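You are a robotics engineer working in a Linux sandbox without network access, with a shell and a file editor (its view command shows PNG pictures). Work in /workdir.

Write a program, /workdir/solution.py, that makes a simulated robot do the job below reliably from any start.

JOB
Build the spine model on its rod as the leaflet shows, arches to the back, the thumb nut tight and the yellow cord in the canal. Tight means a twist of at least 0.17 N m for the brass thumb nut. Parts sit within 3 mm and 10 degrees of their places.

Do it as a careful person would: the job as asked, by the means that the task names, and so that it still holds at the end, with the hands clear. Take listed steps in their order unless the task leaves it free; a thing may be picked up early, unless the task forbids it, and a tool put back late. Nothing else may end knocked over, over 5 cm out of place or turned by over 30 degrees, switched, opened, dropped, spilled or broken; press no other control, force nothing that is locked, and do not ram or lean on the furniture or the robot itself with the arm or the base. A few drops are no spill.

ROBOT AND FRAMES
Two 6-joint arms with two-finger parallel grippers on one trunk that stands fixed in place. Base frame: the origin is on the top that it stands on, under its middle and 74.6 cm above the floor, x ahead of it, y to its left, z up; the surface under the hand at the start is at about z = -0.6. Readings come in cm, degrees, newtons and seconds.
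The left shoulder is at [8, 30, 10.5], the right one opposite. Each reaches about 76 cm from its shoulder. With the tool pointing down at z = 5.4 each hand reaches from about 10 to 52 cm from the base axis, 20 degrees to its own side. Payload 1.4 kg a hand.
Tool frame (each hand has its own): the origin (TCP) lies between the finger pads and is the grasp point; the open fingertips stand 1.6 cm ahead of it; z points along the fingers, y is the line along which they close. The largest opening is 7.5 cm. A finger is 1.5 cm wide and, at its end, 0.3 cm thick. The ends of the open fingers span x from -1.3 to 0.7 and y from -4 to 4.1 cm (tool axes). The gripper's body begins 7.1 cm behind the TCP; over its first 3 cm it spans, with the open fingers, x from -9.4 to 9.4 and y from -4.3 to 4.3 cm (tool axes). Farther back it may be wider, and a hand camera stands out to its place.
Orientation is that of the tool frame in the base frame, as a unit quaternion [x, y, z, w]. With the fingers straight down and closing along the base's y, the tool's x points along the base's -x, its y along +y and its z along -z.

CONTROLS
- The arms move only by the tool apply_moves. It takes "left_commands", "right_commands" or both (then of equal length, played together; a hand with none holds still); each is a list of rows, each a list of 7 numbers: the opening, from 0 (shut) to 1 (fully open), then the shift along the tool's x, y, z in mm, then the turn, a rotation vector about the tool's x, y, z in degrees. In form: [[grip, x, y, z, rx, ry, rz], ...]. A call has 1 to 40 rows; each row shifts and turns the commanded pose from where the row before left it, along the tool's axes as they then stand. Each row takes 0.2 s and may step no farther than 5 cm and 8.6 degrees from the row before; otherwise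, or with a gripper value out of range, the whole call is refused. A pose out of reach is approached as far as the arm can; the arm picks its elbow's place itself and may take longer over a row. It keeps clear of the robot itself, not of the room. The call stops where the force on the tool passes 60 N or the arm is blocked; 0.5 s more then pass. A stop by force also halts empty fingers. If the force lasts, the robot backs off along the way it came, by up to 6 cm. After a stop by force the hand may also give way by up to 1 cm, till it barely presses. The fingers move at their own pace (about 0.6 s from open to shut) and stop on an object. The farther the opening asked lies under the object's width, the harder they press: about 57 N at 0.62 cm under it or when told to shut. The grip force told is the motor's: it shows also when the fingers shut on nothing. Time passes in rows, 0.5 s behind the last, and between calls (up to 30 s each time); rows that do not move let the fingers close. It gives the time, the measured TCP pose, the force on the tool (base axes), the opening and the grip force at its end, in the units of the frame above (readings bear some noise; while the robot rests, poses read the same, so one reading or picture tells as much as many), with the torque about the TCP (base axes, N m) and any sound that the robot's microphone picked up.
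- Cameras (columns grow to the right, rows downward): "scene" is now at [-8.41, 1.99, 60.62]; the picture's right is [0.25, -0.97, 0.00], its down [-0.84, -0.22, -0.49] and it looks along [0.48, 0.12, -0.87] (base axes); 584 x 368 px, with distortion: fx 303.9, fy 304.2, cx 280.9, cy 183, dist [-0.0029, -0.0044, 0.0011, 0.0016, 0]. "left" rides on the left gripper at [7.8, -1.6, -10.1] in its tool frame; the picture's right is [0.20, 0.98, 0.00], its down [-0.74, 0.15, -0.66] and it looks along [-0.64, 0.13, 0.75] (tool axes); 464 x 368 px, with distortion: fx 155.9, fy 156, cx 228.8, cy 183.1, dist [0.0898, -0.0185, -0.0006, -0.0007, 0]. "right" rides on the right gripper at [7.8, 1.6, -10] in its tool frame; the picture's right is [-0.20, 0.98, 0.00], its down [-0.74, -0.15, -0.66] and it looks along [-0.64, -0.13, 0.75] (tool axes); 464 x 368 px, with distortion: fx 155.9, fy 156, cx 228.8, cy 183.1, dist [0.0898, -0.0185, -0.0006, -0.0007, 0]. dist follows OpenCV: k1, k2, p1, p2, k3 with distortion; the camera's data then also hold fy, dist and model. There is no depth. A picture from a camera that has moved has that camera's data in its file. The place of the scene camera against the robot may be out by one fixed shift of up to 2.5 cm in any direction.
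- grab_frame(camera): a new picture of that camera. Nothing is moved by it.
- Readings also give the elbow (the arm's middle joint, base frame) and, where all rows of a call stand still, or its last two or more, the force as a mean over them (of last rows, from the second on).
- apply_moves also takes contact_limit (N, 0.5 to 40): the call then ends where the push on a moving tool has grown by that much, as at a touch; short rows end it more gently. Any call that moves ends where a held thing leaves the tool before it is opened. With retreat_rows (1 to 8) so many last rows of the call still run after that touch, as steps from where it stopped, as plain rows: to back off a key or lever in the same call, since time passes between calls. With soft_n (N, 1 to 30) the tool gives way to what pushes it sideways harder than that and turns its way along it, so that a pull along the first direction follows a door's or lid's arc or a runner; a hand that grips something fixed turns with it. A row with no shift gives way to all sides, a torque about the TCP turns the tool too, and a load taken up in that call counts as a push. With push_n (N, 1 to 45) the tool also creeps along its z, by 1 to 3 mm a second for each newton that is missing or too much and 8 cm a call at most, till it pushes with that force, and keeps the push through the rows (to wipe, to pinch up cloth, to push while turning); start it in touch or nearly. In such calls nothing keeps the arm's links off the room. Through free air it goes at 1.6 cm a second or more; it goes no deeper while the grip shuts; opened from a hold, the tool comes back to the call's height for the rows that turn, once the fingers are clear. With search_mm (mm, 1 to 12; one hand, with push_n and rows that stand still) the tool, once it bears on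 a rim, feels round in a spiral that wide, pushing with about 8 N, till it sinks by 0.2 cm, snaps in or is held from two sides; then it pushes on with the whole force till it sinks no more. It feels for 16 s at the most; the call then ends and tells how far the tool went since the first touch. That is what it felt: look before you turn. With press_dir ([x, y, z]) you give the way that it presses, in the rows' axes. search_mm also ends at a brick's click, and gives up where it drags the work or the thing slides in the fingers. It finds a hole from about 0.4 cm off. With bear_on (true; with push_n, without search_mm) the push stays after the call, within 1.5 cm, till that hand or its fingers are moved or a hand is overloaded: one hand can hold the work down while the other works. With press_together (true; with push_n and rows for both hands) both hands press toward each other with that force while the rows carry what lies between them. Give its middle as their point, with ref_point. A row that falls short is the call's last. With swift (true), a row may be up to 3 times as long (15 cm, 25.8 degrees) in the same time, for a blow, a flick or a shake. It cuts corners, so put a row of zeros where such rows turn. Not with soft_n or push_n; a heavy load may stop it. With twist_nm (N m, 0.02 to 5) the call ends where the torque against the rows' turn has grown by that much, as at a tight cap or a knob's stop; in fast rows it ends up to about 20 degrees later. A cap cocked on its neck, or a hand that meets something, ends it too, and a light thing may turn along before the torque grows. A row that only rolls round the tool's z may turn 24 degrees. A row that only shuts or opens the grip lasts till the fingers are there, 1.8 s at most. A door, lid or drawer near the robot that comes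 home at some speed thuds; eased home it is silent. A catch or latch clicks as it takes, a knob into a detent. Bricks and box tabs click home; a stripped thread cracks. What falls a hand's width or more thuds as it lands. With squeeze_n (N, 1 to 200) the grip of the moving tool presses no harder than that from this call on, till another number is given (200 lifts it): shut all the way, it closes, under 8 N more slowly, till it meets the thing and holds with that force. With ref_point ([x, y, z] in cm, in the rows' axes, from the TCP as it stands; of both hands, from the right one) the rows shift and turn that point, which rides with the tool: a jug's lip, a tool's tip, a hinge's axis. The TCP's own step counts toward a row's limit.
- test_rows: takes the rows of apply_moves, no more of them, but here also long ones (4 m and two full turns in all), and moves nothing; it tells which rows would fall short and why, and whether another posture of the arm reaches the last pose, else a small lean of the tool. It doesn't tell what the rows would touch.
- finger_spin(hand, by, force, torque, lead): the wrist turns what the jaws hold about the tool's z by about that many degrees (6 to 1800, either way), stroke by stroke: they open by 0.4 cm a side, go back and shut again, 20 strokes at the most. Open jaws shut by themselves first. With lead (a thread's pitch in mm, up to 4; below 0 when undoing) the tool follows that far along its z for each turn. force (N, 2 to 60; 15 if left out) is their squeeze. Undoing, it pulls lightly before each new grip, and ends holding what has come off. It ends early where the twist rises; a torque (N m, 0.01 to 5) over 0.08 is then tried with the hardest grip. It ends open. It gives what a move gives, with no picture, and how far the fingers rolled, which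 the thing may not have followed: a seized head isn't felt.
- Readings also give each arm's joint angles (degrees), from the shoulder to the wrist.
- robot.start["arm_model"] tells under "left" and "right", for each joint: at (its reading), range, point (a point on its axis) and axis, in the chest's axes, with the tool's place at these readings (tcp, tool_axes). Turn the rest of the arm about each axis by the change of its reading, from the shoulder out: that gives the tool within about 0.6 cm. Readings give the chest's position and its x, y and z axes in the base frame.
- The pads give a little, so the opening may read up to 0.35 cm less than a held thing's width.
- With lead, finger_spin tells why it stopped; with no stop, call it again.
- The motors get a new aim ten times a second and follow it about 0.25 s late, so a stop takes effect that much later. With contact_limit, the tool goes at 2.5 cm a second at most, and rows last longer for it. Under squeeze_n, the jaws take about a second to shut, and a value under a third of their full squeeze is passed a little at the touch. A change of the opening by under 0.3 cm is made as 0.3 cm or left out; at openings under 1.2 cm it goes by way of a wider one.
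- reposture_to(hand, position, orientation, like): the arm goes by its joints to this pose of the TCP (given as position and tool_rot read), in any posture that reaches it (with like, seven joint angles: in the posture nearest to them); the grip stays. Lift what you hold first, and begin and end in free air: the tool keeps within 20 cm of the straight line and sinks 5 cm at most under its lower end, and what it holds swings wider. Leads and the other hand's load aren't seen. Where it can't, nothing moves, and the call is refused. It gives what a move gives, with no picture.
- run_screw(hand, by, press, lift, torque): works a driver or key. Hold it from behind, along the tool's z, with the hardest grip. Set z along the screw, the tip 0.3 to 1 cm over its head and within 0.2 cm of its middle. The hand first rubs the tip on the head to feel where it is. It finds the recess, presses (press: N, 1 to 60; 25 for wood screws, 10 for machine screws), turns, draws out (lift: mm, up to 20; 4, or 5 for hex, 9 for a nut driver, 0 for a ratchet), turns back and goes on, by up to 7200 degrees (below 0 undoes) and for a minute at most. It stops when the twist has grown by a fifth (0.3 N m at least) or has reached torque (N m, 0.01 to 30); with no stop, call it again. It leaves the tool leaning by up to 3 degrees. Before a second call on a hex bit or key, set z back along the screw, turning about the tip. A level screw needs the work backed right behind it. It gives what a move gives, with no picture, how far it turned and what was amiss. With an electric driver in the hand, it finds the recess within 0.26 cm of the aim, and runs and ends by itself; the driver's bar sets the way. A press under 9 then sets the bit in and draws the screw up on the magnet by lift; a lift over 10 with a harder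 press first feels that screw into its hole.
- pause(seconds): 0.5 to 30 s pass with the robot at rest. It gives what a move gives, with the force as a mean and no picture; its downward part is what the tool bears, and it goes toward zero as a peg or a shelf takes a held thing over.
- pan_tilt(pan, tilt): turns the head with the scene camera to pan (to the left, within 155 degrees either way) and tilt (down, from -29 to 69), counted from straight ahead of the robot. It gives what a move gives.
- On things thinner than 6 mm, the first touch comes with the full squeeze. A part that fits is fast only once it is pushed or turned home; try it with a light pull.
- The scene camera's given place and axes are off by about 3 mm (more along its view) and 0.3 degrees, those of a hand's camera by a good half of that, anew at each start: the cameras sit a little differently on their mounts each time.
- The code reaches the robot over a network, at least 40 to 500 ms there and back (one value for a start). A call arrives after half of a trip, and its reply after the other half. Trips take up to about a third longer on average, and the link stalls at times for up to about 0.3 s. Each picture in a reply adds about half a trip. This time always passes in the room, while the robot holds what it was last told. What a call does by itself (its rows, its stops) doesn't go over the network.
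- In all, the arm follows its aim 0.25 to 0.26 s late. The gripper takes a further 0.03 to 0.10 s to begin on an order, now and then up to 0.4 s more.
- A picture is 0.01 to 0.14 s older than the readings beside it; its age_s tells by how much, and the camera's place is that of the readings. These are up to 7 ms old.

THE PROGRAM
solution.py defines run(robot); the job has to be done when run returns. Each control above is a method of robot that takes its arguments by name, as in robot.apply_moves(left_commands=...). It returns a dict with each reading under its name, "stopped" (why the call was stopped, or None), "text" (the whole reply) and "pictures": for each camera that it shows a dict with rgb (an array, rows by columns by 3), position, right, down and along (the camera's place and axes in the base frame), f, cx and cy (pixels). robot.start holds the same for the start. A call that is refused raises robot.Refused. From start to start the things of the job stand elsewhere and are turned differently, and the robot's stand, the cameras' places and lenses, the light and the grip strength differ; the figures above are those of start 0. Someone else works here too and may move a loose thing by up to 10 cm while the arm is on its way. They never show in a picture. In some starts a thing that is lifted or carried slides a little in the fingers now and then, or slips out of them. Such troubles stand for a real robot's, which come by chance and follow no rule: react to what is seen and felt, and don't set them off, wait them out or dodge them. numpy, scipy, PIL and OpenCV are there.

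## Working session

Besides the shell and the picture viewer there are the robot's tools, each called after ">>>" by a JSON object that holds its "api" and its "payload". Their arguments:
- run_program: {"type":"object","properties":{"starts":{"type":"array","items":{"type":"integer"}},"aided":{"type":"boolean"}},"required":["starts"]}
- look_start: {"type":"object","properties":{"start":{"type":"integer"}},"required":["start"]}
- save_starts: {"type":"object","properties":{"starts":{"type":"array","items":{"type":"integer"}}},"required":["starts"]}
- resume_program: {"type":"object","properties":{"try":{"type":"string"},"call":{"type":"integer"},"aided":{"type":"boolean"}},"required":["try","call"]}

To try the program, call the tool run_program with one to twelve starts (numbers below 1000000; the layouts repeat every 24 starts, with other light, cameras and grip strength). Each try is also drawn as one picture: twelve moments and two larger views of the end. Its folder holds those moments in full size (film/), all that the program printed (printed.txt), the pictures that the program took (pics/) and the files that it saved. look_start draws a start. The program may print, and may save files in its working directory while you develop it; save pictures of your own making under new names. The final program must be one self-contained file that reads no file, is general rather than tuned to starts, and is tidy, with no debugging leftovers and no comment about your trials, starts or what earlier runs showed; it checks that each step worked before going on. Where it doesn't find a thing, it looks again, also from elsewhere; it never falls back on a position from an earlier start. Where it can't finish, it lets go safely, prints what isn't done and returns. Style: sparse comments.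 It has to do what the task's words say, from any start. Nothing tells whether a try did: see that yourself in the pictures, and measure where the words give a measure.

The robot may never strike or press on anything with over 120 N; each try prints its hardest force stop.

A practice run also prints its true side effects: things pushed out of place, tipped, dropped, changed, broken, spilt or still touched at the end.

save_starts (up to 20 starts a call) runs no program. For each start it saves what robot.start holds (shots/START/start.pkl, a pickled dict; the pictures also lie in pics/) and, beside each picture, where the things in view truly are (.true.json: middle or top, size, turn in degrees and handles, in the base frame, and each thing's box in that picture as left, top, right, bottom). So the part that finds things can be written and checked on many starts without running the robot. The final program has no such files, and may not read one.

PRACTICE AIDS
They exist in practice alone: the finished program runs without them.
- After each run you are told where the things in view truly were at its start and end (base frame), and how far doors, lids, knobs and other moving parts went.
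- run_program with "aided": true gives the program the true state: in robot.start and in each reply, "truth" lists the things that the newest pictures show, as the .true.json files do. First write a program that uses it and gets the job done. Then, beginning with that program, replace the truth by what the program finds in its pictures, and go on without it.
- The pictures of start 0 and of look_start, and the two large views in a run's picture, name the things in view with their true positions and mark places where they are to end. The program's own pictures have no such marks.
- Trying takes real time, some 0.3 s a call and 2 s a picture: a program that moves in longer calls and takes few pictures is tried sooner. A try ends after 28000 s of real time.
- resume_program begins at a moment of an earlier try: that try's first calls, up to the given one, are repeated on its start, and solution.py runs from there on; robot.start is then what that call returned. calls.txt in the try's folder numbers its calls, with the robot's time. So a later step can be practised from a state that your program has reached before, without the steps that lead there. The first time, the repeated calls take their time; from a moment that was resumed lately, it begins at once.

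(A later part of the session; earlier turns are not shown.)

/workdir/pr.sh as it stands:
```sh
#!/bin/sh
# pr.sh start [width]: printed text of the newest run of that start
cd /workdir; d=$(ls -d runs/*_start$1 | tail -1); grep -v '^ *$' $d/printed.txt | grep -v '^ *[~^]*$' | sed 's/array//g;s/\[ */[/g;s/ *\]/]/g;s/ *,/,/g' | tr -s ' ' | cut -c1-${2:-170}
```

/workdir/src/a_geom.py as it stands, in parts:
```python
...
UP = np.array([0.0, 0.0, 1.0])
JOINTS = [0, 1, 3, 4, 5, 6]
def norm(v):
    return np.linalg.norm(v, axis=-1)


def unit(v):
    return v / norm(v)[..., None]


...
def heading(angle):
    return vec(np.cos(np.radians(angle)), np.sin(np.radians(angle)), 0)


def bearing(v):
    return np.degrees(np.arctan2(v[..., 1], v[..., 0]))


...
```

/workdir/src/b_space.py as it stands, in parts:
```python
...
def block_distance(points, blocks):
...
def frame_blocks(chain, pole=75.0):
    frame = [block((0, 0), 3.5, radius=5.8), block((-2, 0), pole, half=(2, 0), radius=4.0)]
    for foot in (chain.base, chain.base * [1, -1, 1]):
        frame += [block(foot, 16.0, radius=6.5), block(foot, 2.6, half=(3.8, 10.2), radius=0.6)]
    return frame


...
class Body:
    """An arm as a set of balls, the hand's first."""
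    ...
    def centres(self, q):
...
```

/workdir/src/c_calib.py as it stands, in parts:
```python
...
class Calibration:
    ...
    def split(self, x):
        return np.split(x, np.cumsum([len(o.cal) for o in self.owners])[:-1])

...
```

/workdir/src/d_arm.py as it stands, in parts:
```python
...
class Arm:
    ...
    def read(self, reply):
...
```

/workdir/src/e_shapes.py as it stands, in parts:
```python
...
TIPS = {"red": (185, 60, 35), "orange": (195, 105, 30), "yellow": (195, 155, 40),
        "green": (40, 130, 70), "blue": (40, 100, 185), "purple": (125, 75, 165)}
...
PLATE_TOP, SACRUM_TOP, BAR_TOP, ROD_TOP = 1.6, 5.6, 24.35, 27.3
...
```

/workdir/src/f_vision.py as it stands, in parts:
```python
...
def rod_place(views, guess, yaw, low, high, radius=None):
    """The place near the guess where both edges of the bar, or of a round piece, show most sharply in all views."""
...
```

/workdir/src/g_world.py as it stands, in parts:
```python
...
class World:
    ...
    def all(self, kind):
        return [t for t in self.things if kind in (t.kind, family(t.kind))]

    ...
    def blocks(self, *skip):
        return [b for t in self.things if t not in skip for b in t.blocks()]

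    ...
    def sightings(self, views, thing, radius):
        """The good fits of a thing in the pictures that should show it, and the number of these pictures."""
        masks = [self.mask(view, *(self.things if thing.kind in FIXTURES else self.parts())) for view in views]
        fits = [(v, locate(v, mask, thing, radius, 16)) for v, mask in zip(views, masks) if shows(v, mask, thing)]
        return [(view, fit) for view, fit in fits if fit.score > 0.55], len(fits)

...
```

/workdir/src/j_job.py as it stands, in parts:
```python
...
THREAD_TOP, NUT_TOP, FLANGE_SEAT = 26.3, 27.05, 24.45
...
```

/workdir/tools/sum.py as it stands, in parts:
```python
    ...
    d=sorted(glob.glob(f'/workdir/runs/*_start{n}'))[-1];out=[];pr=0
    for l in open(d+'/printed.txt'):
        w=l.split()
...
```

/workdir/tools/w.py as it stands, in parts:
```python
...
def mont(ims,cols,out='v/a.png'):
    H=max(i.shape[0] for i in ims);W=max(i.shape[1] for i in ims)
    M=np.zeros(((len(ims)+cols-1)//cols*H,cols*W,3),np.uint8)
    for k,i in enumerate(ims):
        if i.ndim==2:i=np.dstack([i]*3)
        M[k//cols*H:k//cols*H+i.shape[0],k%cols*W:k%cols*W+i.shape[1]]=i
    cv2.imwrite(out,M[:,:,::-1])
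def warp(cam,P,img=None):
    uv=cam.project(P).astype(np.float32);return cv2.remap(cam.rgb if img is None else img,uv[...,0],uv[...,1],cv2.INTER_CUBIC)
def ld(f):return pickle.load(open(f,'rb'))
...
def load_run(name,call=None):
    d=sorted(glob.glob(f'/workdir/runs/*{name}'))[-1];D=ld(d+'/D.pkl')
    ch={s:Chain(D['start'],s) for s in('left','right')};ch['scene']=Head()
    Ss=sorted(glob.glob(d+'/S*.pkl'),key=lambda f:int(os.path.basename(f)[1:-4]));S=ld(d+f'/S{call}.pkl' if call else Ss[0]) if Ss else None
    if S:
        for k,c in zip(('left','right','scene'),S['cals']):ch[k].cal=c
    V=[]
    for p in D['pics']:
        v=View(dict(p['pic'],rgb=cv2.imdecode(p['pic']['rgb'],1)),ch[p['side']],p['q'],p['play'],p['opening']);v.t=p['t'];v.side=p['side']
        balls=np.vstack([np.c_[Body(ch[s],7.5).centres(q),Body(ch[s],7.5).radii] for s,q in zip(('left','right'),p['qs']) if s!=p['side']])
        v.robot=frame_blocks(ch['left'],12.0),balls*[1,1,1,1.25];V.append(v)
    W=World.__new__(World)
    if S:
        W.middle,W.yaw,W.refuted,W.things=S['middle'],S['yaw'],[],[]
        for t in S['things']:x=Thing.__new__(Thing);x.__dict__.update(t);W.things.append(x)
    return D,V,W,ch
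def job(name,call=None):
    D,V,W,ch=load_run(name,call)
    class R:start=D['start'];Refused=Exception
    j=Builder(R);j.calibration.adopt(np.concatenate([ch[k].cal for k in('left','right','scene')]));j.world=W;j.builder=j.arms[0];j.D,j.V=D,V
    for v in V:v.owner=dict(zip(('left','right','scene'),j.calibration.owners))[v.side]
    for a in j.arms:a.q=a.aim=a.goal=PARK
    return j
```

```bash
cd /workdir && cat > /tmp/a.py <<'E'
exec(open('tools/w.py').read())
def parts(ch,q,op,F):
    b=Body(ch,op);c,r,n=b.centres(q),b.radii,len(b.tool)
    g=np.array([block_distance(c[:-3],[f])-r[:-3] for f in F]);s=norm(c[:n,None]-c[None,-6:])-r[:n,None]-r[-6:]-.5;i,k=np.unravel_index(g.argmin(),g.shape)
    return round(float(g.min()),1),np.array(F[i]),int(k),c[k],round(float(s.min()),1)
j=job('037_start70',493);W=j.world
for n,k,kw,r in j.D['mov']:
    if n in(315,316,498,499,500,501,502):
        s='left' if 'left_commands' in kw else 'right';q=np.array(r[s+'_joint angles'])[JOINTS];ch=j.arms[s=='right'].chain
        print(n,s,q,r[s+'_position'],r[s+'_opening'],*parts(ch,q,r[s+'_opening'],frame_blocks(ch) if n<400 else W.blocks(*W.all('nut'))),r[s+'_ft_force'])
print([(round(tt),t['centre'],t['yaw']) for tt,L in j.D['truth'] for t in L if 'purple' in t['name'] and 990<tt<1090])
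j=job('037_start82',671)
for n,k,kw,r in j.D['mov']:
    if 688<n<695:s='right';print(n,k,r[s+'_position'],r[s+'_opening'],r[s+'_ft_force'],r[s+'_joint angles'])
E
python3 /tmp/a.py; ./pr.sh 68 130 | sed -n '/mount orange/,/sticks/p' | grep hover
```

```text
316 right [ 10.2 -11.3 136.2  74.1  83.2  24.8] [14.07, -24.69, 6.19] 5.67 0.4 [  6.  -30.    0.    0.    0.    6.5  16. ] 0 [ 13.24 -27.58   5.61] 2.9 [2.6, -0.8, 0.5]
498 left [ 44.8  38.5  79.3  12.9 102.    6.9] [49.31, -8.81, 6.2] 3.69 1.4 [ 36.16   9.44 -14.27   0.2    0.75   1.28  24.76] 33 [32.97  3.21 26.27] 15.0 [3.7, -5.2, -0.1]
499 left [ 45.2  39.1  82.4   7.1 102.    6.9] [49.35, -9.48, 5.11] 3.69 1.4 [ 36.16   9.44 -14.27   0.2    0.75   1.28  24.76] 33 [32.69  3.13 24.84] 15.2 [-0.5, -0.1, 3.1]
500 left [ 45.2  41.7  84.3   4.7 101.9   7.1] [48.99, -9.21, 1.91] 3.69 1.2 [ 38.92   8.74 -14.27   0.     3.3    0.5   21.2 ] 32 [36.24 -0.45 20.67] 15.3 [-3.9, 1.1, 6.8]
501 left [ 45.2  41.7  84.4   4.4 102.    7.1] [49.07, -9.18, 1.91] 2.25 1.2 [ 38.92   8.74 -14.27   0.     3.3    0.5   21.2 ] 32 [36.23 -0.44 20.63] 15.3 [-1.0, -1.4, 2.4]
502 left [ 44.4  39.4  80.2  13.6 101.6   7. ] [49.01, -8.13, 4.59] 0.0 1.0 [ 36.16   9.44 -14.27   0.2    0.75   1.28  24.76] 33 [33.27  3.29 25.4 ] 15.0 [-1.4, 0.5, -2.1]
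[(991, [39.0, 9.0, 23.3], -104.0), (1003, [39.0, 9.0, 23.4], -104.0), (1003, [39.0, 9.0, 23.4], -104.0), (1012, [39.0, 9.0, 23.4], -104.0), (1035, [39.1, 9.2, 23.4], -105.0), (1042, [39.1, 9.2, 23.4], -105.0), (1053, [39.1, 9.2, 23.4], -105.0), (1087, [39.1, 9.2, 23.4], -105.0)]
689 apply_moves [44.96, 1.9, 2.9] 2.51 [-0.7, 1.0, 0.6] [28.8, 51.0, 0.0, 58.2, 68.5, 71.9, 102.8]
690 apply_moves [44.89, 1.78, 1.2] 2.48 [-1.0, -0.1, 3.1] [28.6, 52.2, 0.0, 59.9, 66.4, 71.6, 102.7]
691 apply_moves [44.9, 1.8, 1.22] 2.21 [-1.4, -0.1, 1.3] [28.6, 52.2, 0.0, 59.9, 66.4, 71.5, 102.8]
692 apply_moves [44.69, 1.72, 1.25] 3.38 [-2.8, -3.2, 0.8] [28.5, 52.3, 0.0, 59.8, 67.0, 71.3, 102.6]
693 reposture_to [44.65, 1.75, 1.27] 3.38 [-1.3, -0.1, 0.9] [28.6, 52.2, 0.0, 59.9, 67.0, 71.3, 102.6]
694 apply_moves [44.67, 1.64, 5.62] 3.4 [-2.4, -1.4, -1.2] [28.5, 52.7, 0.0, 49.1, 78.5, 71.3, 102.6]
328 hover 5 at [-0.1 0. 28.4] err [0.05 -0.01 -0.7] bias [-0.4 -0.23 -0.7]
338 hover 5 at [-0.09 -0.01 28.34] err [0.04 -0. -0.64] bias [-0.47 -0.18 -0.7]
348 hover 5 at [0.05 0.16 28.14] err [-0.1 -0.2 -0.44] bias [-0.56 -0.43 -0.7]
359 hover 5 at [0. -0.08 27.06] err [-0.15 0.01 0.64] bias [-0.44 -0.33 -0.19]
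397 hover 5 at [0.04 -0.13 27.67] err [-0.1 0.1 0.03] bias [0.11 0.08 0.28]
427 hover 3 at [-0.04 0.03 27.69] err [0.01 -0.04 0.01] bias [0.05 -0.17 0.07]
476 hover 3 at [0.03 0.01 27.65] err [-0.07 -0.04 0.05] bias [0.1 0. 0.26]
526 hover 2 at [-0.05 -0.05 27.71] err [0. 0.03 -0.01] bias [-0.02 0.08 0.12]
561 hover 5 at [-0.03 -0.09 27.74] err [-0.02 0.07 -0.04] bias [0.05 0.08 0.14]
619 hover 2 at [-0.06 -0.01 27.76] err [0.02 -0.01 -0.06] bias [-0.03 -0.01 0.07]
678 hover 2 at [-0.11 0.06 27.69] err [0.08 -0.07 0.01] bias [0.1 0.01 0.19]
706 hover 1 at [-0.08 0.04 27.9] err [0.04 -0.05 -0.2] bias [0.13 -0.03 0.03]
769 hover 2 at [-0.05 -0.05 27.73] err [-0. 0.03 -0.03] bias [0.23 -0.01 0.28]
798 hover 4 at [0. -0.02 27.7] err [-0.05 -0.01 0.] bias [0.01 -0.05 -0.02]
825 hover 2 at [-0.02 -0.08 27.78] err [-0.04 0.06 -0.08] bias [-0. 0.11 0.15]
1104 hover 5 at [2.65 -0.2 32.44] err [-0.09 0.19 0.01] bias [0.02 0.06 -0.02]
1108 hover 1 at [2.51 -0. 27.58] err [-0.03 -0. 0.02] bias [-0. 0.06 -0.]
1113 hover 2 at [2.75 -0.04 27.65] err [-0.02 0.03 -0.05] bias [0.11 -0.04 0.05]
1120 hover 3 at [2.51 0.06 27.61] err [0.08 -0.05 -0.01] bias [-0.01 0.02 0.04]
1126 hover 3 at [2.66 0.01 27.66] err [0.07 0.01 -0.06] bias [0.19 -0.12 0.02]
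1135 hover 5 at [2.8 -0.08 26.11] err [-0.01 0.08 0.04] bias [-0.02 0.23 0.12]
```

```bash
cd /workdir && cat > tools/lookerr.py <<'E'
exec(open('tools/w.py').read())
import re
A=[]
for name in sys.argv[1:]:
    d=sorted(glob.glob(f'runs/*{name}'))[-1];D=ld(d+'/D.pkl');R=[]
    for l in open(d+'/printed.txt'):
        w=l.split()
        if len(w)>4 and w[1]=='look' and w[3] in('disc','nut','collar',*TIPS) and w[4]=='True' and 'array' in l:
            g=[np.array(x.replace(',',' ').split(),float) for x in re.findall(r'\[(.*?)\]',l)];p=D['pics'][int(w[2])];tr=g[2][:2]
            if w[3] in TIPS:tr=tr-heading(float(l.split('),')[1].split(',')[0])+90)[:2]*(2.65+.03*list(TIPS).index(w[3]))
            if norm(g[0]-tr)<2.5:R.append([*tr,*(g[0]-tr),p['side']=='left',w[3] in TIPS])
    R=np.array(R);M=np.zeros((2*len(R),3));M[::2,0]=M[1::2,1]=1;M[::2,2]=-R[:,1];M[1::2,2]=R[:,0];e=(R[:,2:4].ravel()-M@np.linalg.lstsq(M,R[:,2:4].ravel(),rcond=None)[0]).reshape(-1,2)
    r=R[:,:2]-np.c_[6+0*R[:,4],60*R[:,4]-30];A+=list(np.c_[norm(r),(e*unit(r)).sum(1),e[:,1]*unit(r)[:,0]-e[:,0]*unit(r)[:,1],R[:,5]]);print(name,np.sqrt((e**2).sum(1).mean()).round(2),norm(e).max().round(2),end='; ')
A=np.array(A);print()
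for a,b in((0,18),(18,28),(28,38),(38,48),(48,70)):
    for k in 0,1:x=A[(A[:,0]>a)&(A[:,0]<b)&(A[:,3]==k)];print(a,b,k,len(x),x[:,1:3].mean(0),x[:,1:3].std(0))
E
python3 tools/lookerr.py 036_start52 036_start53 036_start54 027_start55 027_start49 037_start64 037_start66 037_start68 037_start70 037_start76 037_start82; ls /tmp/c?.pkl
```

```text
036_start52 0.15 0.24; 036_start53 0.22 0.44; 036_start54 0.18 0.32; 027_start55 0.23 0.39; 027_start49 0.25 0.46; 037_start64 0.17 0.45; 037_start66 0.22 0.45; 037_start68 0.17 0.48; 037_start70 0.2 0.43; 037_start76 0.35 1.04; 037_start82 0.16 0.32; 
0 18 0 8 [-0.04  0.  ] [0.09 0.11]
0 18 1 9 [-0.14 -0.01] [0.15 0.14]
18 28 0 16 [-0.07  0.  ] [0.08 0.2 ]
18 28 1 17 [-0.01  0.04] [0.14 0.14]
28 38 0 36 [0.03 0.  ] [0.13 0.14]
28 38 1 53 [ 0.03 -0.02] [0.16 0.1 ]
38 48 0 21 [ 0.01 -0.05] [0.1  0.09]
38 48 1 20 [0.03 0.01] [0.11 0.19]
48 70 0 29 [0.01 0.01] [0.1  0.18]
48 70 1 8 [0.29 0.05] [0.42 0.19]ls: cannot access '/tmp/c?.pkl': No such file or directory
```

```bash
cd /workdir && cat > tools/rods.py <<'E'
exec(open('tools/w.py').read())
ims=[]
for name in sys.argv[1:]:
    d=sorted(glob.glob(f'runs/*{name}'))[-1];L=[l.split() for l in open(d+'/printed.txt') if len(l.split())>1]
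    for a,b in zip(L,L[1:]+L[:1]):
        if a[1]=='==':call,t0=int(a[-1]),float(a[0])
        if a[1]=='rod' and b[1]!='prepared':
            j=job(name,call);W=j.world;st=j.stand;top=ld(f'{d}/S{call}.pkl')['top'];V=[v for v in j.V if t0+.6<v.t<float(a[0])+.6 and v.q is not None]
            piece=(max(top+1,14),BAR_TOP-.8) if top<20 else (max(top,BAR_TOP)+.2,ROD_TOP-.2,.25) if top<THREAD_TOP else (*W.all("collar")[0].p[2]+np.array([.15,.8]),1.1)
            good,n=W.sightings(V,st,2)
            print(name,round(top,1),len(V),(rod_place(V,st.p,st.yaw,*piece)-st.p)[:2],'plate',n,[((t.p-st.p)[:2].round(2).tolist(),round(float(t.yaw-st.yaw),1),round(float(t.score),2)) for v,t in good])
            if name==sys.argv[1]:
                for v in V:
                    s=heading(bearing(st.p-v.p)+90);im=warp(v,st.p-np.arange(-3,3,.025)[:,None]*s+np.arange(28.5,22,-.025)[:,None,None]*UP)
                    for z in piece[:2]:im[int((28.5-z)/.025),::4]=255,0,255
                    im[::4,120]=255,0,255;ims.append(im)
mont(ims,5)
E
python3 tools/rods.py 037_start76 036_start53 036_start54 037_start66 037_start68 037_start70 037_start82
```

```text
037_start76 27.1 4 [0.84 0.14] plate 3 [([-0.26, 0.07], -0.1, 0.82), ([-0.15, 0.02], 0.1, 0.62), ([-0.09, 0.49], 0.7, 0.79)]
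036_start53 27.1 5 [ 0.1  -0.04] plate 3 [([-0.25, -0.01], -0.1, 0.82), ([-0.08, -0.05], 0.1, 0.64), ([-0.05, 0.42], 0.6, 0.78)]
036_start54 27.1 5 [-0.24  0.44] plate 3 [([-0.43, 0.37], -0.8, 0.82), ([-0.33, 0.29], -0.6, 0.62), ([-0.23, 0.69], -0.3, 0.79)]
037_start66 8.9 5 [ 0.9  -0.72] plate 3 [([-0.01, -1.47], 1.0, 0.62), ([-0.01, -1.55], 0.6, 0.78), ([0.03, -1.79], 0.7, 0.78)]
037_start66 8.9 5 [-0.68 -0.84] plate 3 [([-0.99, -0.75], 0.9, 0.77), ([-0.88, -1.14], 0.7, 0.78)]
037_start66 16.2 5 [0.02 0.  ] plate 3 [([0.07, -0.12], 1.2, 0.58), ([-0.22, 0.02], 0.7, 0.79), ([-0.15, -0.27], 0.1, 0.81)]
037_start68 27.1 5 [-0.02 -0.06] plate 3 [([-0.24, -0.06], 0.2, 0.78), ([-0.07, -0.15], 0.9, 0.57), ([-0.0, -0.25], -0.5, 0.8)]
037_start70 27.1 5 [0.06 0.2 ] plate 3 [([-0.21, 0.24], -0.9, 0.81), ([-0.15, 0.23], -0.8, 0.63), ([0.07, 0.56], -0.2, 0.77)]
037_start82 27.1 5 [-0.14  0.18] plate 3 [([-0.31, 0.05], 0.1, 0.83), ([-0.2, -0.11], 0.3, 0.64), ([-0.08, 0.38], 0.8, 0.78)]
037_start82 27.1 5 [ 0.1  -0.12] plate 3 [([-0.2, -0.11], 0.1, 0.83), ([-0.09, -0.25], 0.2, 0.65), ([0.07, 0.17], 0.9, 0.79)]
```

View /workdir/v/a.png

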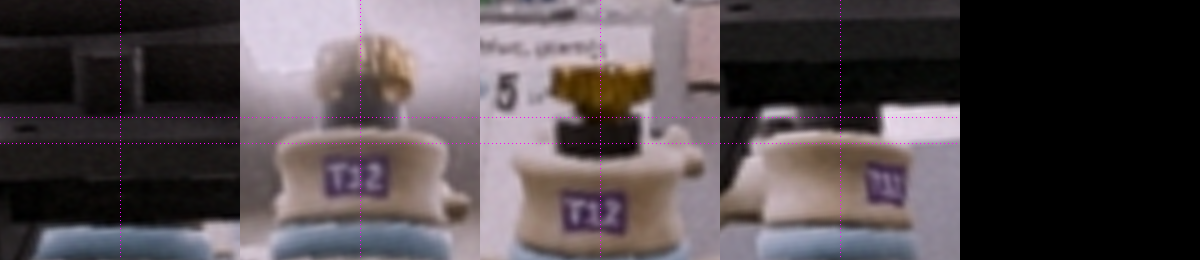

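```bash
cd /workdir && wc -l src/*.py && ls -la /tmp/c1.pkl /tmp/c2.pkl; pgrep -af cands
```

```text
  192 src/a_geom.py
  119 src/b_space.py
  144 src/c_calib.py
  133 src/d_arm.py
  135 src/e_shapes.py
  174 src/f_vision.py
  165 src/g_world.py
  184 src/h_rig.py
  258 src/i_plan.py
  275 src/j_job.py
 1779 total
ls: cannot access '/tmp/c2.pkl': No such file or directory
```

```bash
cd /workdir && cat src/f_vision.py src/g_world.py
```

```text
# brightness, red against green, yellow against blue
OPPONENT = np.array([[0.33, 0.34, 0.33], [1.0, -1.0, 0.0], [0.35, 0.35, -0.7]], np.float32).T


def fill(image, corners, value):
    hull = cv2.convexHull(np.rint(np.clip(corners, -3000, 3000) * 16).astype(np.int32))
    cv2.fillConvexPoly(image, hull, value, shift=4)


def open_pixels(view, blocks=(), balls=()):
    """Where the picture is hidden neither by the gripper nor by the given blocks and balls."""
    mask = np.ones(view.rgb.shape[:2], np.uint8)
    solids = [blob(ball[3], ball[:3]) for ball in balls]
    for x, y, yaw, a, b, radius, top in blocks:
        rim = oval(2, 2, 0) * (radius + 0.2 + 0.06 * b) + np.sign(oval(1, 1, 0)) * [a, b, 0]
        rim = rim @ turn(2, yaw).T + [x, y, 0]
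        solids.append(np.vstack([rim + z * UP for z in np.linspace(0, top, 6)]))
    for points in solids:
        ahead = unit(points - view.p) @ view.rot[:, 2] > 0.3
        if ahead.sum() > 2:
            fill(mask, view.project(points[ahead]), 0)
    return mask & gripper_free(view)


def overhead(view, mask, centre, half, cell):
    """The picture redrawn on the level plane through centre, with where it is valid."""
    steps = np.arange(-half, half + 1) * cell
    points = centre + vec(steps, steps[:, None], 0)
    pixels = view.project(points).astype(np.float32)
    blur = max(0.4 * cell * view.matrix[0, 0] / norm(centre - view.p), 0.3)
    image = cv2.remap(cv2.GaussianBlur(view.rgb, (0, 0), blur), pixels, None, cv2.INTER_LINEAR)
    valid = cv2.remap(mask, pixels, None, cv2.INTER_NEAREST) * ((points - view.p) @ view.rot[:, 2] > 1)
    return image.astype(np.float32), valid.astype(np.float32), points


def paint(shape, yaw, eye, half, cell, pixel):
    """How much of each cell of the plane of its top each paint of the shape covers, seen from eye."""
    size, count = 2 * half + 1, len(shape.colours)
    labels = np.zeros((3 * size, 3 * size), np.uint8)
    for points, label in shape.solids:
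        rays = points @ turn(2, yaw).T - eye
        flat = eye[:2] + rays[:, :2] * (shape.height - eye[2]) / np.minimum(rays[:, 2:], -1)
        fill(labels, 3 * (flat / cell + half) + 1, label)
    cover = np.array([cv2.resize((labels == k).astype(np.float32), (size, size), interpolation=cv2.INTER_AREA)
                      for k in range(count)])
    near = cv2.distanceTransform((cover[1:].sum(0) < 0.5).astype(np.uint8), cv2.DIST_L2, 3)
    cover = ndimage.gaussian_filter(cover, (0, *[max(0.6 * pixel / cell, 0.4)] * 2))
    return cover * (near <= rim_width(shape, cell) / cell)


def rim_width(shape, cell):
    return max(0.5 + 0.06 * shape.width, 3 * cell)


def summit(values):
    """Where a parabola through three values peaks, counted from the middle one."""
    if len(values) < 3:
        return 0.0
    return (values[2] - values[0]) / max(4 * values[1] - 2 * values[0] - 2 * values[2], 1e-9)


def match(view, mask, guess, radius, yaws, cell):
    """The best fit of a thing within radius of the guess, by correlation with its painted likeness."""
    shape, eye = guess.shape, view.p - guess.p
    pixel = norm(eye) / view.matrix[0, 0]
    rise = shape.points[:, 2] - shape.height
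    spread = norm(shape.points[:, :2]) * (eye[2] - shape.height) + abs(rise) * norm(eye[:2])
    half = int((min((spread / np.maximum(eye[2] - shape.points[:, 2], 1)).max(), 4 * shape.radius)
                + rim_width(shape, cell)) / cell) + 1
    reach = int(radius / cell) + 1
    image, valid, _ = overhead(view, mask, guess.p + shape.height * UP, half + reach, cell)
    if valid.sum() < 20:
        return Thing(guess.kind, guess.p, guess.yaw)
    colours = shape.colours if guess.colours is None else guess.colours
    covers = np.array([paint(shape, yaw, eye, half, cell, pixel) for yaw in yaws])
    support = covers.sum(1, keepdims=True)
    model = np.einsum("nkyx,kc->ncyx", covers, ((colours - colours[TABLE]) @ OPPONENT).astype(np.float32))
    seen = np.moveaxis((image - colours[TABLE]) @ OPPONENT, -1, 0)[None].astype(np.float32) * valid
    power = (model ** 2).sum(1, keepdims=True)
    size = [fft.next_fast_len(len(valid), True)] * 2
    seen, seen2, there, model, model2, inside = (fft.rfft2(a, size) for a in (
        seen, (seen ** 2).sum(1, keepdims=True), valid[None, None], model, power, support))

    def total(product):
        return fft.irfft2(product, size)[..., :2 * reach + 1, :2 * reach + 1]

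    count = np.maximum(total(there * inside.conj())[:, 0], 1)
    seen_sum, model_sum = total(seen * inside.conj()), total(there * model.conj())
    shared = total((seen * model.conj()).sum(1)) - (seen_sum * model_sum).sum(1) / count
    seen_power = total(seen2 * inside.conj())[:, 0] - (seen_sum ** 2).sum(1) / count + 40 * count
    model_power = abs(total(there * model2.conj())[:, 0])
    shown = np.minimum(count / (support.sum((2, 3))[..., None] + 1), model_power / (power.sum((2, 3))[..., None] + 1))
    model_power += 20 * count - (model_sum ** 2).sum(1) / count
    score = shared / np.sqrt(abs(seen_power * model_power)) * np.clip(shown * 2.5 - 0.25, 0, shown ** 0.25)
    k, row, col = np.unravel_index(score.argmax(), score.shape)
    shift = vec(col + summit(score[k, row, col - 1:col + 2]) - reach, row + summit(score[k, row - 1:row + 2, col]) - reach, 0)
    yaw = np.interp(k + summit(score[k - 1:k + 2].max((1, 2), initial=-1)), range(len(yaws)), yaws)
    window = np.s_[row:row + 2 * half + 1, col:col + 2 * half + 1]
    cover = (covers[k] * valid[window]).reshape(len(colours), -1)
    unseen = np.where(np.arange(len(colours))[:, None] == TIP, BONE, colours)
    colours = np.linalg.solve(cover @ cover.T + 0.1 * np.eye(len(colours)),
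                              cover @ image[window].reshape(-1, 3) + 0.1 * unseen)
    return Thing(guess.kind, guess.p + shift * cell, yaw, score[k, row, col], colours)


def contrast(thing, palette):
    """1 where its upper faces stand out from the table as in the palette, less where they are faint."""
    seen, known = ((c[TOP:TIP:EXTRA - TOP] - c[TABLE]) @ OPPONENT for c in (thing.colours, palette))
    return np.clip(((seen * known).sum(1) + 100) / ((known * known).sum(1) + 200) * 2, 0, 1).min()


def tipped(thing):
    """1 where a vertebra's tip shows one of the six colours, less where it is plain."""
    if family(thing.kind) != "vertebra":
        return 1
    seen, known = ((c - thing.colours[TABLE]) @ OPPONENT[:, 1:] for c in (thing.colours[TIP], list(TIPS.values())))
    along = unit(known) @ seen
    return np.interp((along * unit(known).dot(unit(seen + 1e-6)) ** 8 / norm(known)).max(), (0.2, 0.5), (0.82, 1))


def locate(view, mask, guess, radius, swing=180):
    """Find a thing near the guess and up to swing degrees from its yaw, first roughly, then finely."""
    shape = guess.shape
    pixel = norm(view.p - guess.p) / view.matrix[0, 0]
    swing, step = min(swing, shape.period / 2), 15 if guess.kind == "disc" else 8
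    rough = max(0.2, shape.radius / 25)
    yaws = guess.yaw + step * np.arange(-(swing // step), swing // step + 1)
    palettes = [np.vstack([table, top, shape.colours[SIDE:]])
                for table in (shape.colours[TABLE], GLARE) for top in (shape.colours[TOP], *SHEENS.get(guess.kind, ()))]
    first = found = strongest(match(view, mask, Thing(guess.kind, guess.p, colours=c), radius, yaws, rough) for c in palettes)
    if first.score > 0.3:
        for cell, step in ((max(rough / 2, 0.7 * pixel), step / 2.5), (max(rough / 3, 0.6 * pixel), step / 4)):
            found = match(view, mask, found, 1.5 * rough, found.yaw + step * np.arange(-1, 2)[::1 if shape.period else 3], cell)
        found.score = (first.score + found.score) / 2 * max(contrast(found, c) for c in palettes) * tipped(found)
    return found


def identify(view, mask, guess, radius):
    """Find a part that may be turned any way; a vertebra is tried as each of the six."""
    kinds = TIPS if family(guess.kind) == "vertebra" else [guess.kind]
    return strongest(locate(view, mask, Thing(kind, guess.p, guess.yaw), radius) for kind in kinds)


def rod_place(views, guess, yaw, low, high, radius=None):
    """The place near the guess where both edges of the bar, or of a round piece, show most sharply in all views."""
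    steps, heights = np.arange(-0.9, 0.91, 0.02), np.linspace(low, high, 60)
    shifts = vec(steps, steps[:, None], 0)
    across = np.arange(-2.2, 2.21, 0.02)
    votes = 0
    for view in views:
        side = heading(bearing(guess - view.p) + 90)
        pixels = view.project(guess + across[:, None] * side + heights[:, None, None] * UP).astype(np.float32)
        strip = cv2.remap(view.rgb.astype(np.float32), pixels, None, cv2.INTER_CUBIC)
        rows = cv2.remap(gripper_free(view), pixels, None, cv2.INTER_NEAREST)[:, 40:-40].all(1)
        edges = np.sqrt(norm(ndimage.gaussian_filter1d(strip, 2, axis=1, order=1)))[rows].sum(0) / (rows.sum() + 10)
        half = radius or abs(side @ turn(2, yaw)) @ [0.275, 0.425, 0]
        votes = votes + np.sqrt(np.interp(shifts @ side - half, across, edges) * np.interp(shifts @ side + half, across, edges))
    return guess + shifts.reshape(-1, 3)[cv2.GaussianBlur(votes, (0, 0), 1.5).argmax()]


def finger_middle(views):
    """Where the middle between the open fingers lies along the tool's y, as the hand's camera sees it."""
    poses = [(v, *v.owner.pose(v.q, v.play)) for v in views]
    image = np.mean([v.rgb for v in views], (0, 3), np.float32)
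    edge, shifts = np.linspace([(-0.6, 0, 1.3)], [(-2.0, 0, -0.2)], 20), np.arange(-0.6, 0.61, 0.02)
    found = []
    for side in (-1, 1):
        points = edge + vec(0, side * Arm.SPAN / 2 + shifts, 0)
        pixels = np.mean([v.project(p + points @ rot.T) for v, p, rot in poses], 0)
        strip = cv2.remap(image, pixels.astype(np.float32), None, cv2.INTER_CUBIC).mean(0)
        found.append(shifts[np.argmin(side * ndimage.gaussian_filter1d(strip, 2, order=1))])
    return np.clip(np.mean(found), -0.25, 0.25)


STOCK = {"stand": 1, "leaflet": 1, "holder": 1, "vertebra": 6, "cord": 1, "disc": 6, "nut": 1, "collar": 1}
FIXTURES = ("stand", "leaflet", "holder")
TABLE_SIZE = np.array([80, 120])


def table_pose(view):
    """The middle and the yaw of the rectangle that covers most of the green top."""
    image, valid, points = overhead(view, gripper_free(view), vec(35, 0, 0), 100, 1.0)
    green, points = np.log(image[valid > 0] + 10) @ [-0.6, 1, -0.4], points[valid > 0]
    level = 0.4 * np.median(green[norm(points - [25, 0, 0]) < 20]) + 0.6 * np.percentile(green, 30)
    fits = []
    for yaw in np.arange(-45, 45, 1.5):
        cells = np.histogram2d(*(points[green > level] @ turn(2, yaw)).T[:2], np.arange(-120.5, 121))[0]
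        covered = cv2.GaussianBlur(cv2.blur(cells, (TABLE_SIZE[::-1] + 1).tolist()), (0, 0), 2)
        fits.append((covered.max(), yaw, np.unravel_index(covered.argmax(), covered.shape)))
    _, yaw, (x, y) = max(fits)
    return turn(2, yaw) @ vec(x - 120, y - 120, 0), yaw


def shows(view, mask, thing):
    eye = view.p - thing.p
    if unit(eye)[2] < 0.45 or norm(eye) / view.matrix[0, 0] > 0.3 + 0.01 * thing.shape.radius:
        return False
    pixels = view.project(thing.shape.points @ turn(2, thing.yaw).T + thing.p)[None].astype(np.float32)
    return cv2.remap(mask, pixels, None, cv2.INTER_NEAREST).mean() > (0.7 if thing.kind in FIXTURES else 0.92)


def hue(colour):
    return bearing(colour @ np.array([[1, 0], [-0.5, 0.866], [-0.5, -0.866]]))


class World:
    """What is known to lie on the table."""

    def __init__(self, view):
        self.middle, self.yaw = table_pose(view)
        self.things, self.refuted = [], []

    def all(self, kind):
        return [t for t in self.things if kind in (t.kind, family(t.kind))]

    def parts(self):
        return [t for t in self.things if t.kind not in FIXTURES and t.p[2] < SACRUM_TOP / 2]

    def missing(self):
        return [kind for kind, count in STOCK.items() if len(self.all(kind)) < count]

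    def lacking(self):
        return [kind for kind in self.missing() if kind not in FIXTURES]

    def inset(self, points):
        """How far inside the table's edge the points lie."""
        return (TABLE_SIZE / 2 - abs((points - self.middle) @ turn(2, self.yaw))[..., :2]).min(-1)

    def blocks(self, *skip):
        return [b for t in self.things if t not in skip for b in t.blocks()]

    def obstacles(self, *skip):
        left = heading(self.yaw + 90)
        return self.blocks(*skip) + [block(self.middle - 112 * left, 99, self.yaw, (99, 50)),
                                     block(self.middle + 120 * left, 15, self.yaw, (99, 50))]

    def mask(self, view, *skip):
        blocks = self.blocks(*skip) + view.robot[0]
        if not np.array_equal(blocks, view.hidden[0]):
            view.hidden = blocks, open_pixels(view, blocks, view.robot[1])
        return view.hidden[1]

    def seeds(self, view, mask, kind):
        """The places on the table that stand out most in the thing's own colour."""
        shape, cell = SHAPES[kind], 0.5
        image, valid, points = overhead(view, mask, self.middle + shape.height * UP, 150, cell)
        rays = view.p - points
        valid = (valid > 0) & (self.inset(points) > 1) & (unit(rays)[..., 2] > 0.35) & (norm(rays) < 0.45 * view.matrix[0, 0])
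        if not valid.any():
            return []
        table = np.median(image[valid], 0)
        image[~valid] = table
        ground = table if kind in FIXTURES else cv2.medianBlur(image.astype(np.uint8), 31)
        likeness = ((image - ground) @ OPPONENT) @ unit((shape.colours[TOP] - shape.colours[TABLE]) @ OPPONENT)
        likeness = cv2.GaussianBlur(likeness, (0, 0), min(0.25 * shape.width, 4) / cell + 0.5) * valid
        peaks = (likeness == ndimage.maximum_filter(likeness, int(shape.radius / cell) + 5)) & (likeness > 4)
        return points[peaks][np.argsort(-likeness[peaks])[:4 if kind in FIXTURES else 2 * STOCK[kind] + 6]] * [1, 1, 0]

    def candidates(self, view, kind):
        mask = self.mask(view)
        radius = {"stand": 8, "leaflet": 20, "cord": 4}.get(kind, 0.6 * SHAPES[kind].width)
        for p in self.seeds(view, mask, kind):
            thing = locate(view, mask, Thing(kind, p, self.yaw), radius, 32 if kind in ("stand", "leaflet") else 180)
            if thing.score > 0.45:
                thing = identify(view, mask, thing, 3) if kind == "vertebra" else thing
                thing.score -= max(0.55 - unit(view.p - thing.p)[2], 0)
                yield thing

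    def taken(self, found, *skip):
        """Whether another thing of its family is known to lie there."""
        return any(norm(t.p - found.p) < 2.6 for t in self.all(family(found.kind)) if t not in skip)

    def search(self, views, least=0.62):
        """Look for the missing things in these pictures, the large ones first."""
        for kind in self.missing():
            found = [list(self.candidates(view, kind)) for view in views]

            def backing(thing):
                return sum(sorted(max([t.score for t in seen if norm(t.p - thing.p) < 3], default=0) for seen in found)[-3:])

            for thing in sorted(itertools.chain(*found), key=lambda t: -t.score - 0.2 * backing(t)):
                doubt = 0.1 * sum(family(t.kind) == kind and norm(t.p - thing.p) < 4 for t in self.refuted)
                apart = block_distance(thing.p, self.blocks() + views[0].robot[0]) > (3 if kind in FIXTURES else -0.4)
                if kind in self.missing() and thing.score > least + doubt and apart and not self.taken(thing):
                    good, shown = self.sightings(views, thing, 2)
                    if len(good) >= 0.4 * shown or kind in FIXTURES:
                        self.things.append(thing)
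        self.name_vertebrae()

    def sightings(self, views, thing, radius):
        """The good fits of a thing in the pictures that should show it, and the number of these pictures."""
        masks = [self.mask(view, *(self.things if thing.kind in FIXTURES else self.parts())) for view in views]
        fits = [(v, locate(v, mask, thing, radius, 16)) for v, mask in zip(views, masks) if shows(v, mask, thing)]
        return [(view, fit) for view, fit in fits if fit.score > 0.55], len(fits)

    def review(self, views, radius):
        """Place each thing by all the pictures that should show it; drop a part where most of them don't."""
        sightings = []
        for thing in list(self.things):
            good, shown = self.sightings(views, thing, radius)
            if len(good) <= 0.39 * shown and thing.kind not in FIXTURES:
                self.things.remove(thing)
            elif good:
                weights = [(t.score - 0.5) * (v.matrix[0, 0] * v.p[2] / norm(v.p - t.p) ** 2) ** 2 for v, t in good]
                for name in ("p", "yaw", "score", "colours"):
                    setattr(thing, name, np.average([getattr(t, name) for _, t in good], 0, weights))
                sightings.append(good)
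                if self.taken(thing, thing):
                    self.things.remove(thing)
        self.name_vertebrae()
        return sightings

    def track(self, view):
        """Follow the parts that this picture shows to have been moved."""
        mask = self.mask(view, *self.parts())
        for thing in self.parts():
            if shows(view, mask, thing) and locate(view, mask, thing, 1.5, 16).score < 0.5:
                found = locate(view, self.mask(view, thing), thing, 11)
                if found.score > 0.7 and not self.taken(found, thing):
                    thing.p, thing.yaw = found.p, found.yaw

    def drop(self, thing):
        self.things.remove(thing)
        self.refuted.append(thing)

    def name_vertebrae(self):
        bones = [t for t in self.parts() if family(t.kind) == "vertebra"]
        names = [name for name in TIPS if all(t in bones for t in self.all(name))]
        misfit = np.zeros((len(bones), len(names)))
        for row, bone in zip(misfit, bones):
            tip = bone.colours[TIP] * BONE / np.maximum(bone.colours[EXTRA] + bone.colours[TOP], 20)
            trust = min(np.ptp(tip) / 25, 1) * np.clip(4 * bone.score - 2, 0.2, 1)
            row += [trust * np.log1p((wrap(hue(tip) - hue(TIPS[name])) / 10) ** 2) for name in names]
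            if bone.gauged:
                row += [2 * min(((bone.gauged - VERTEBRAE[name][0]) / 0.13) ** 2, 2) for name in names]
        for i, k in zip(*linear_sum_assignment(misfit)):
            bones[i].kind = names[k]
```

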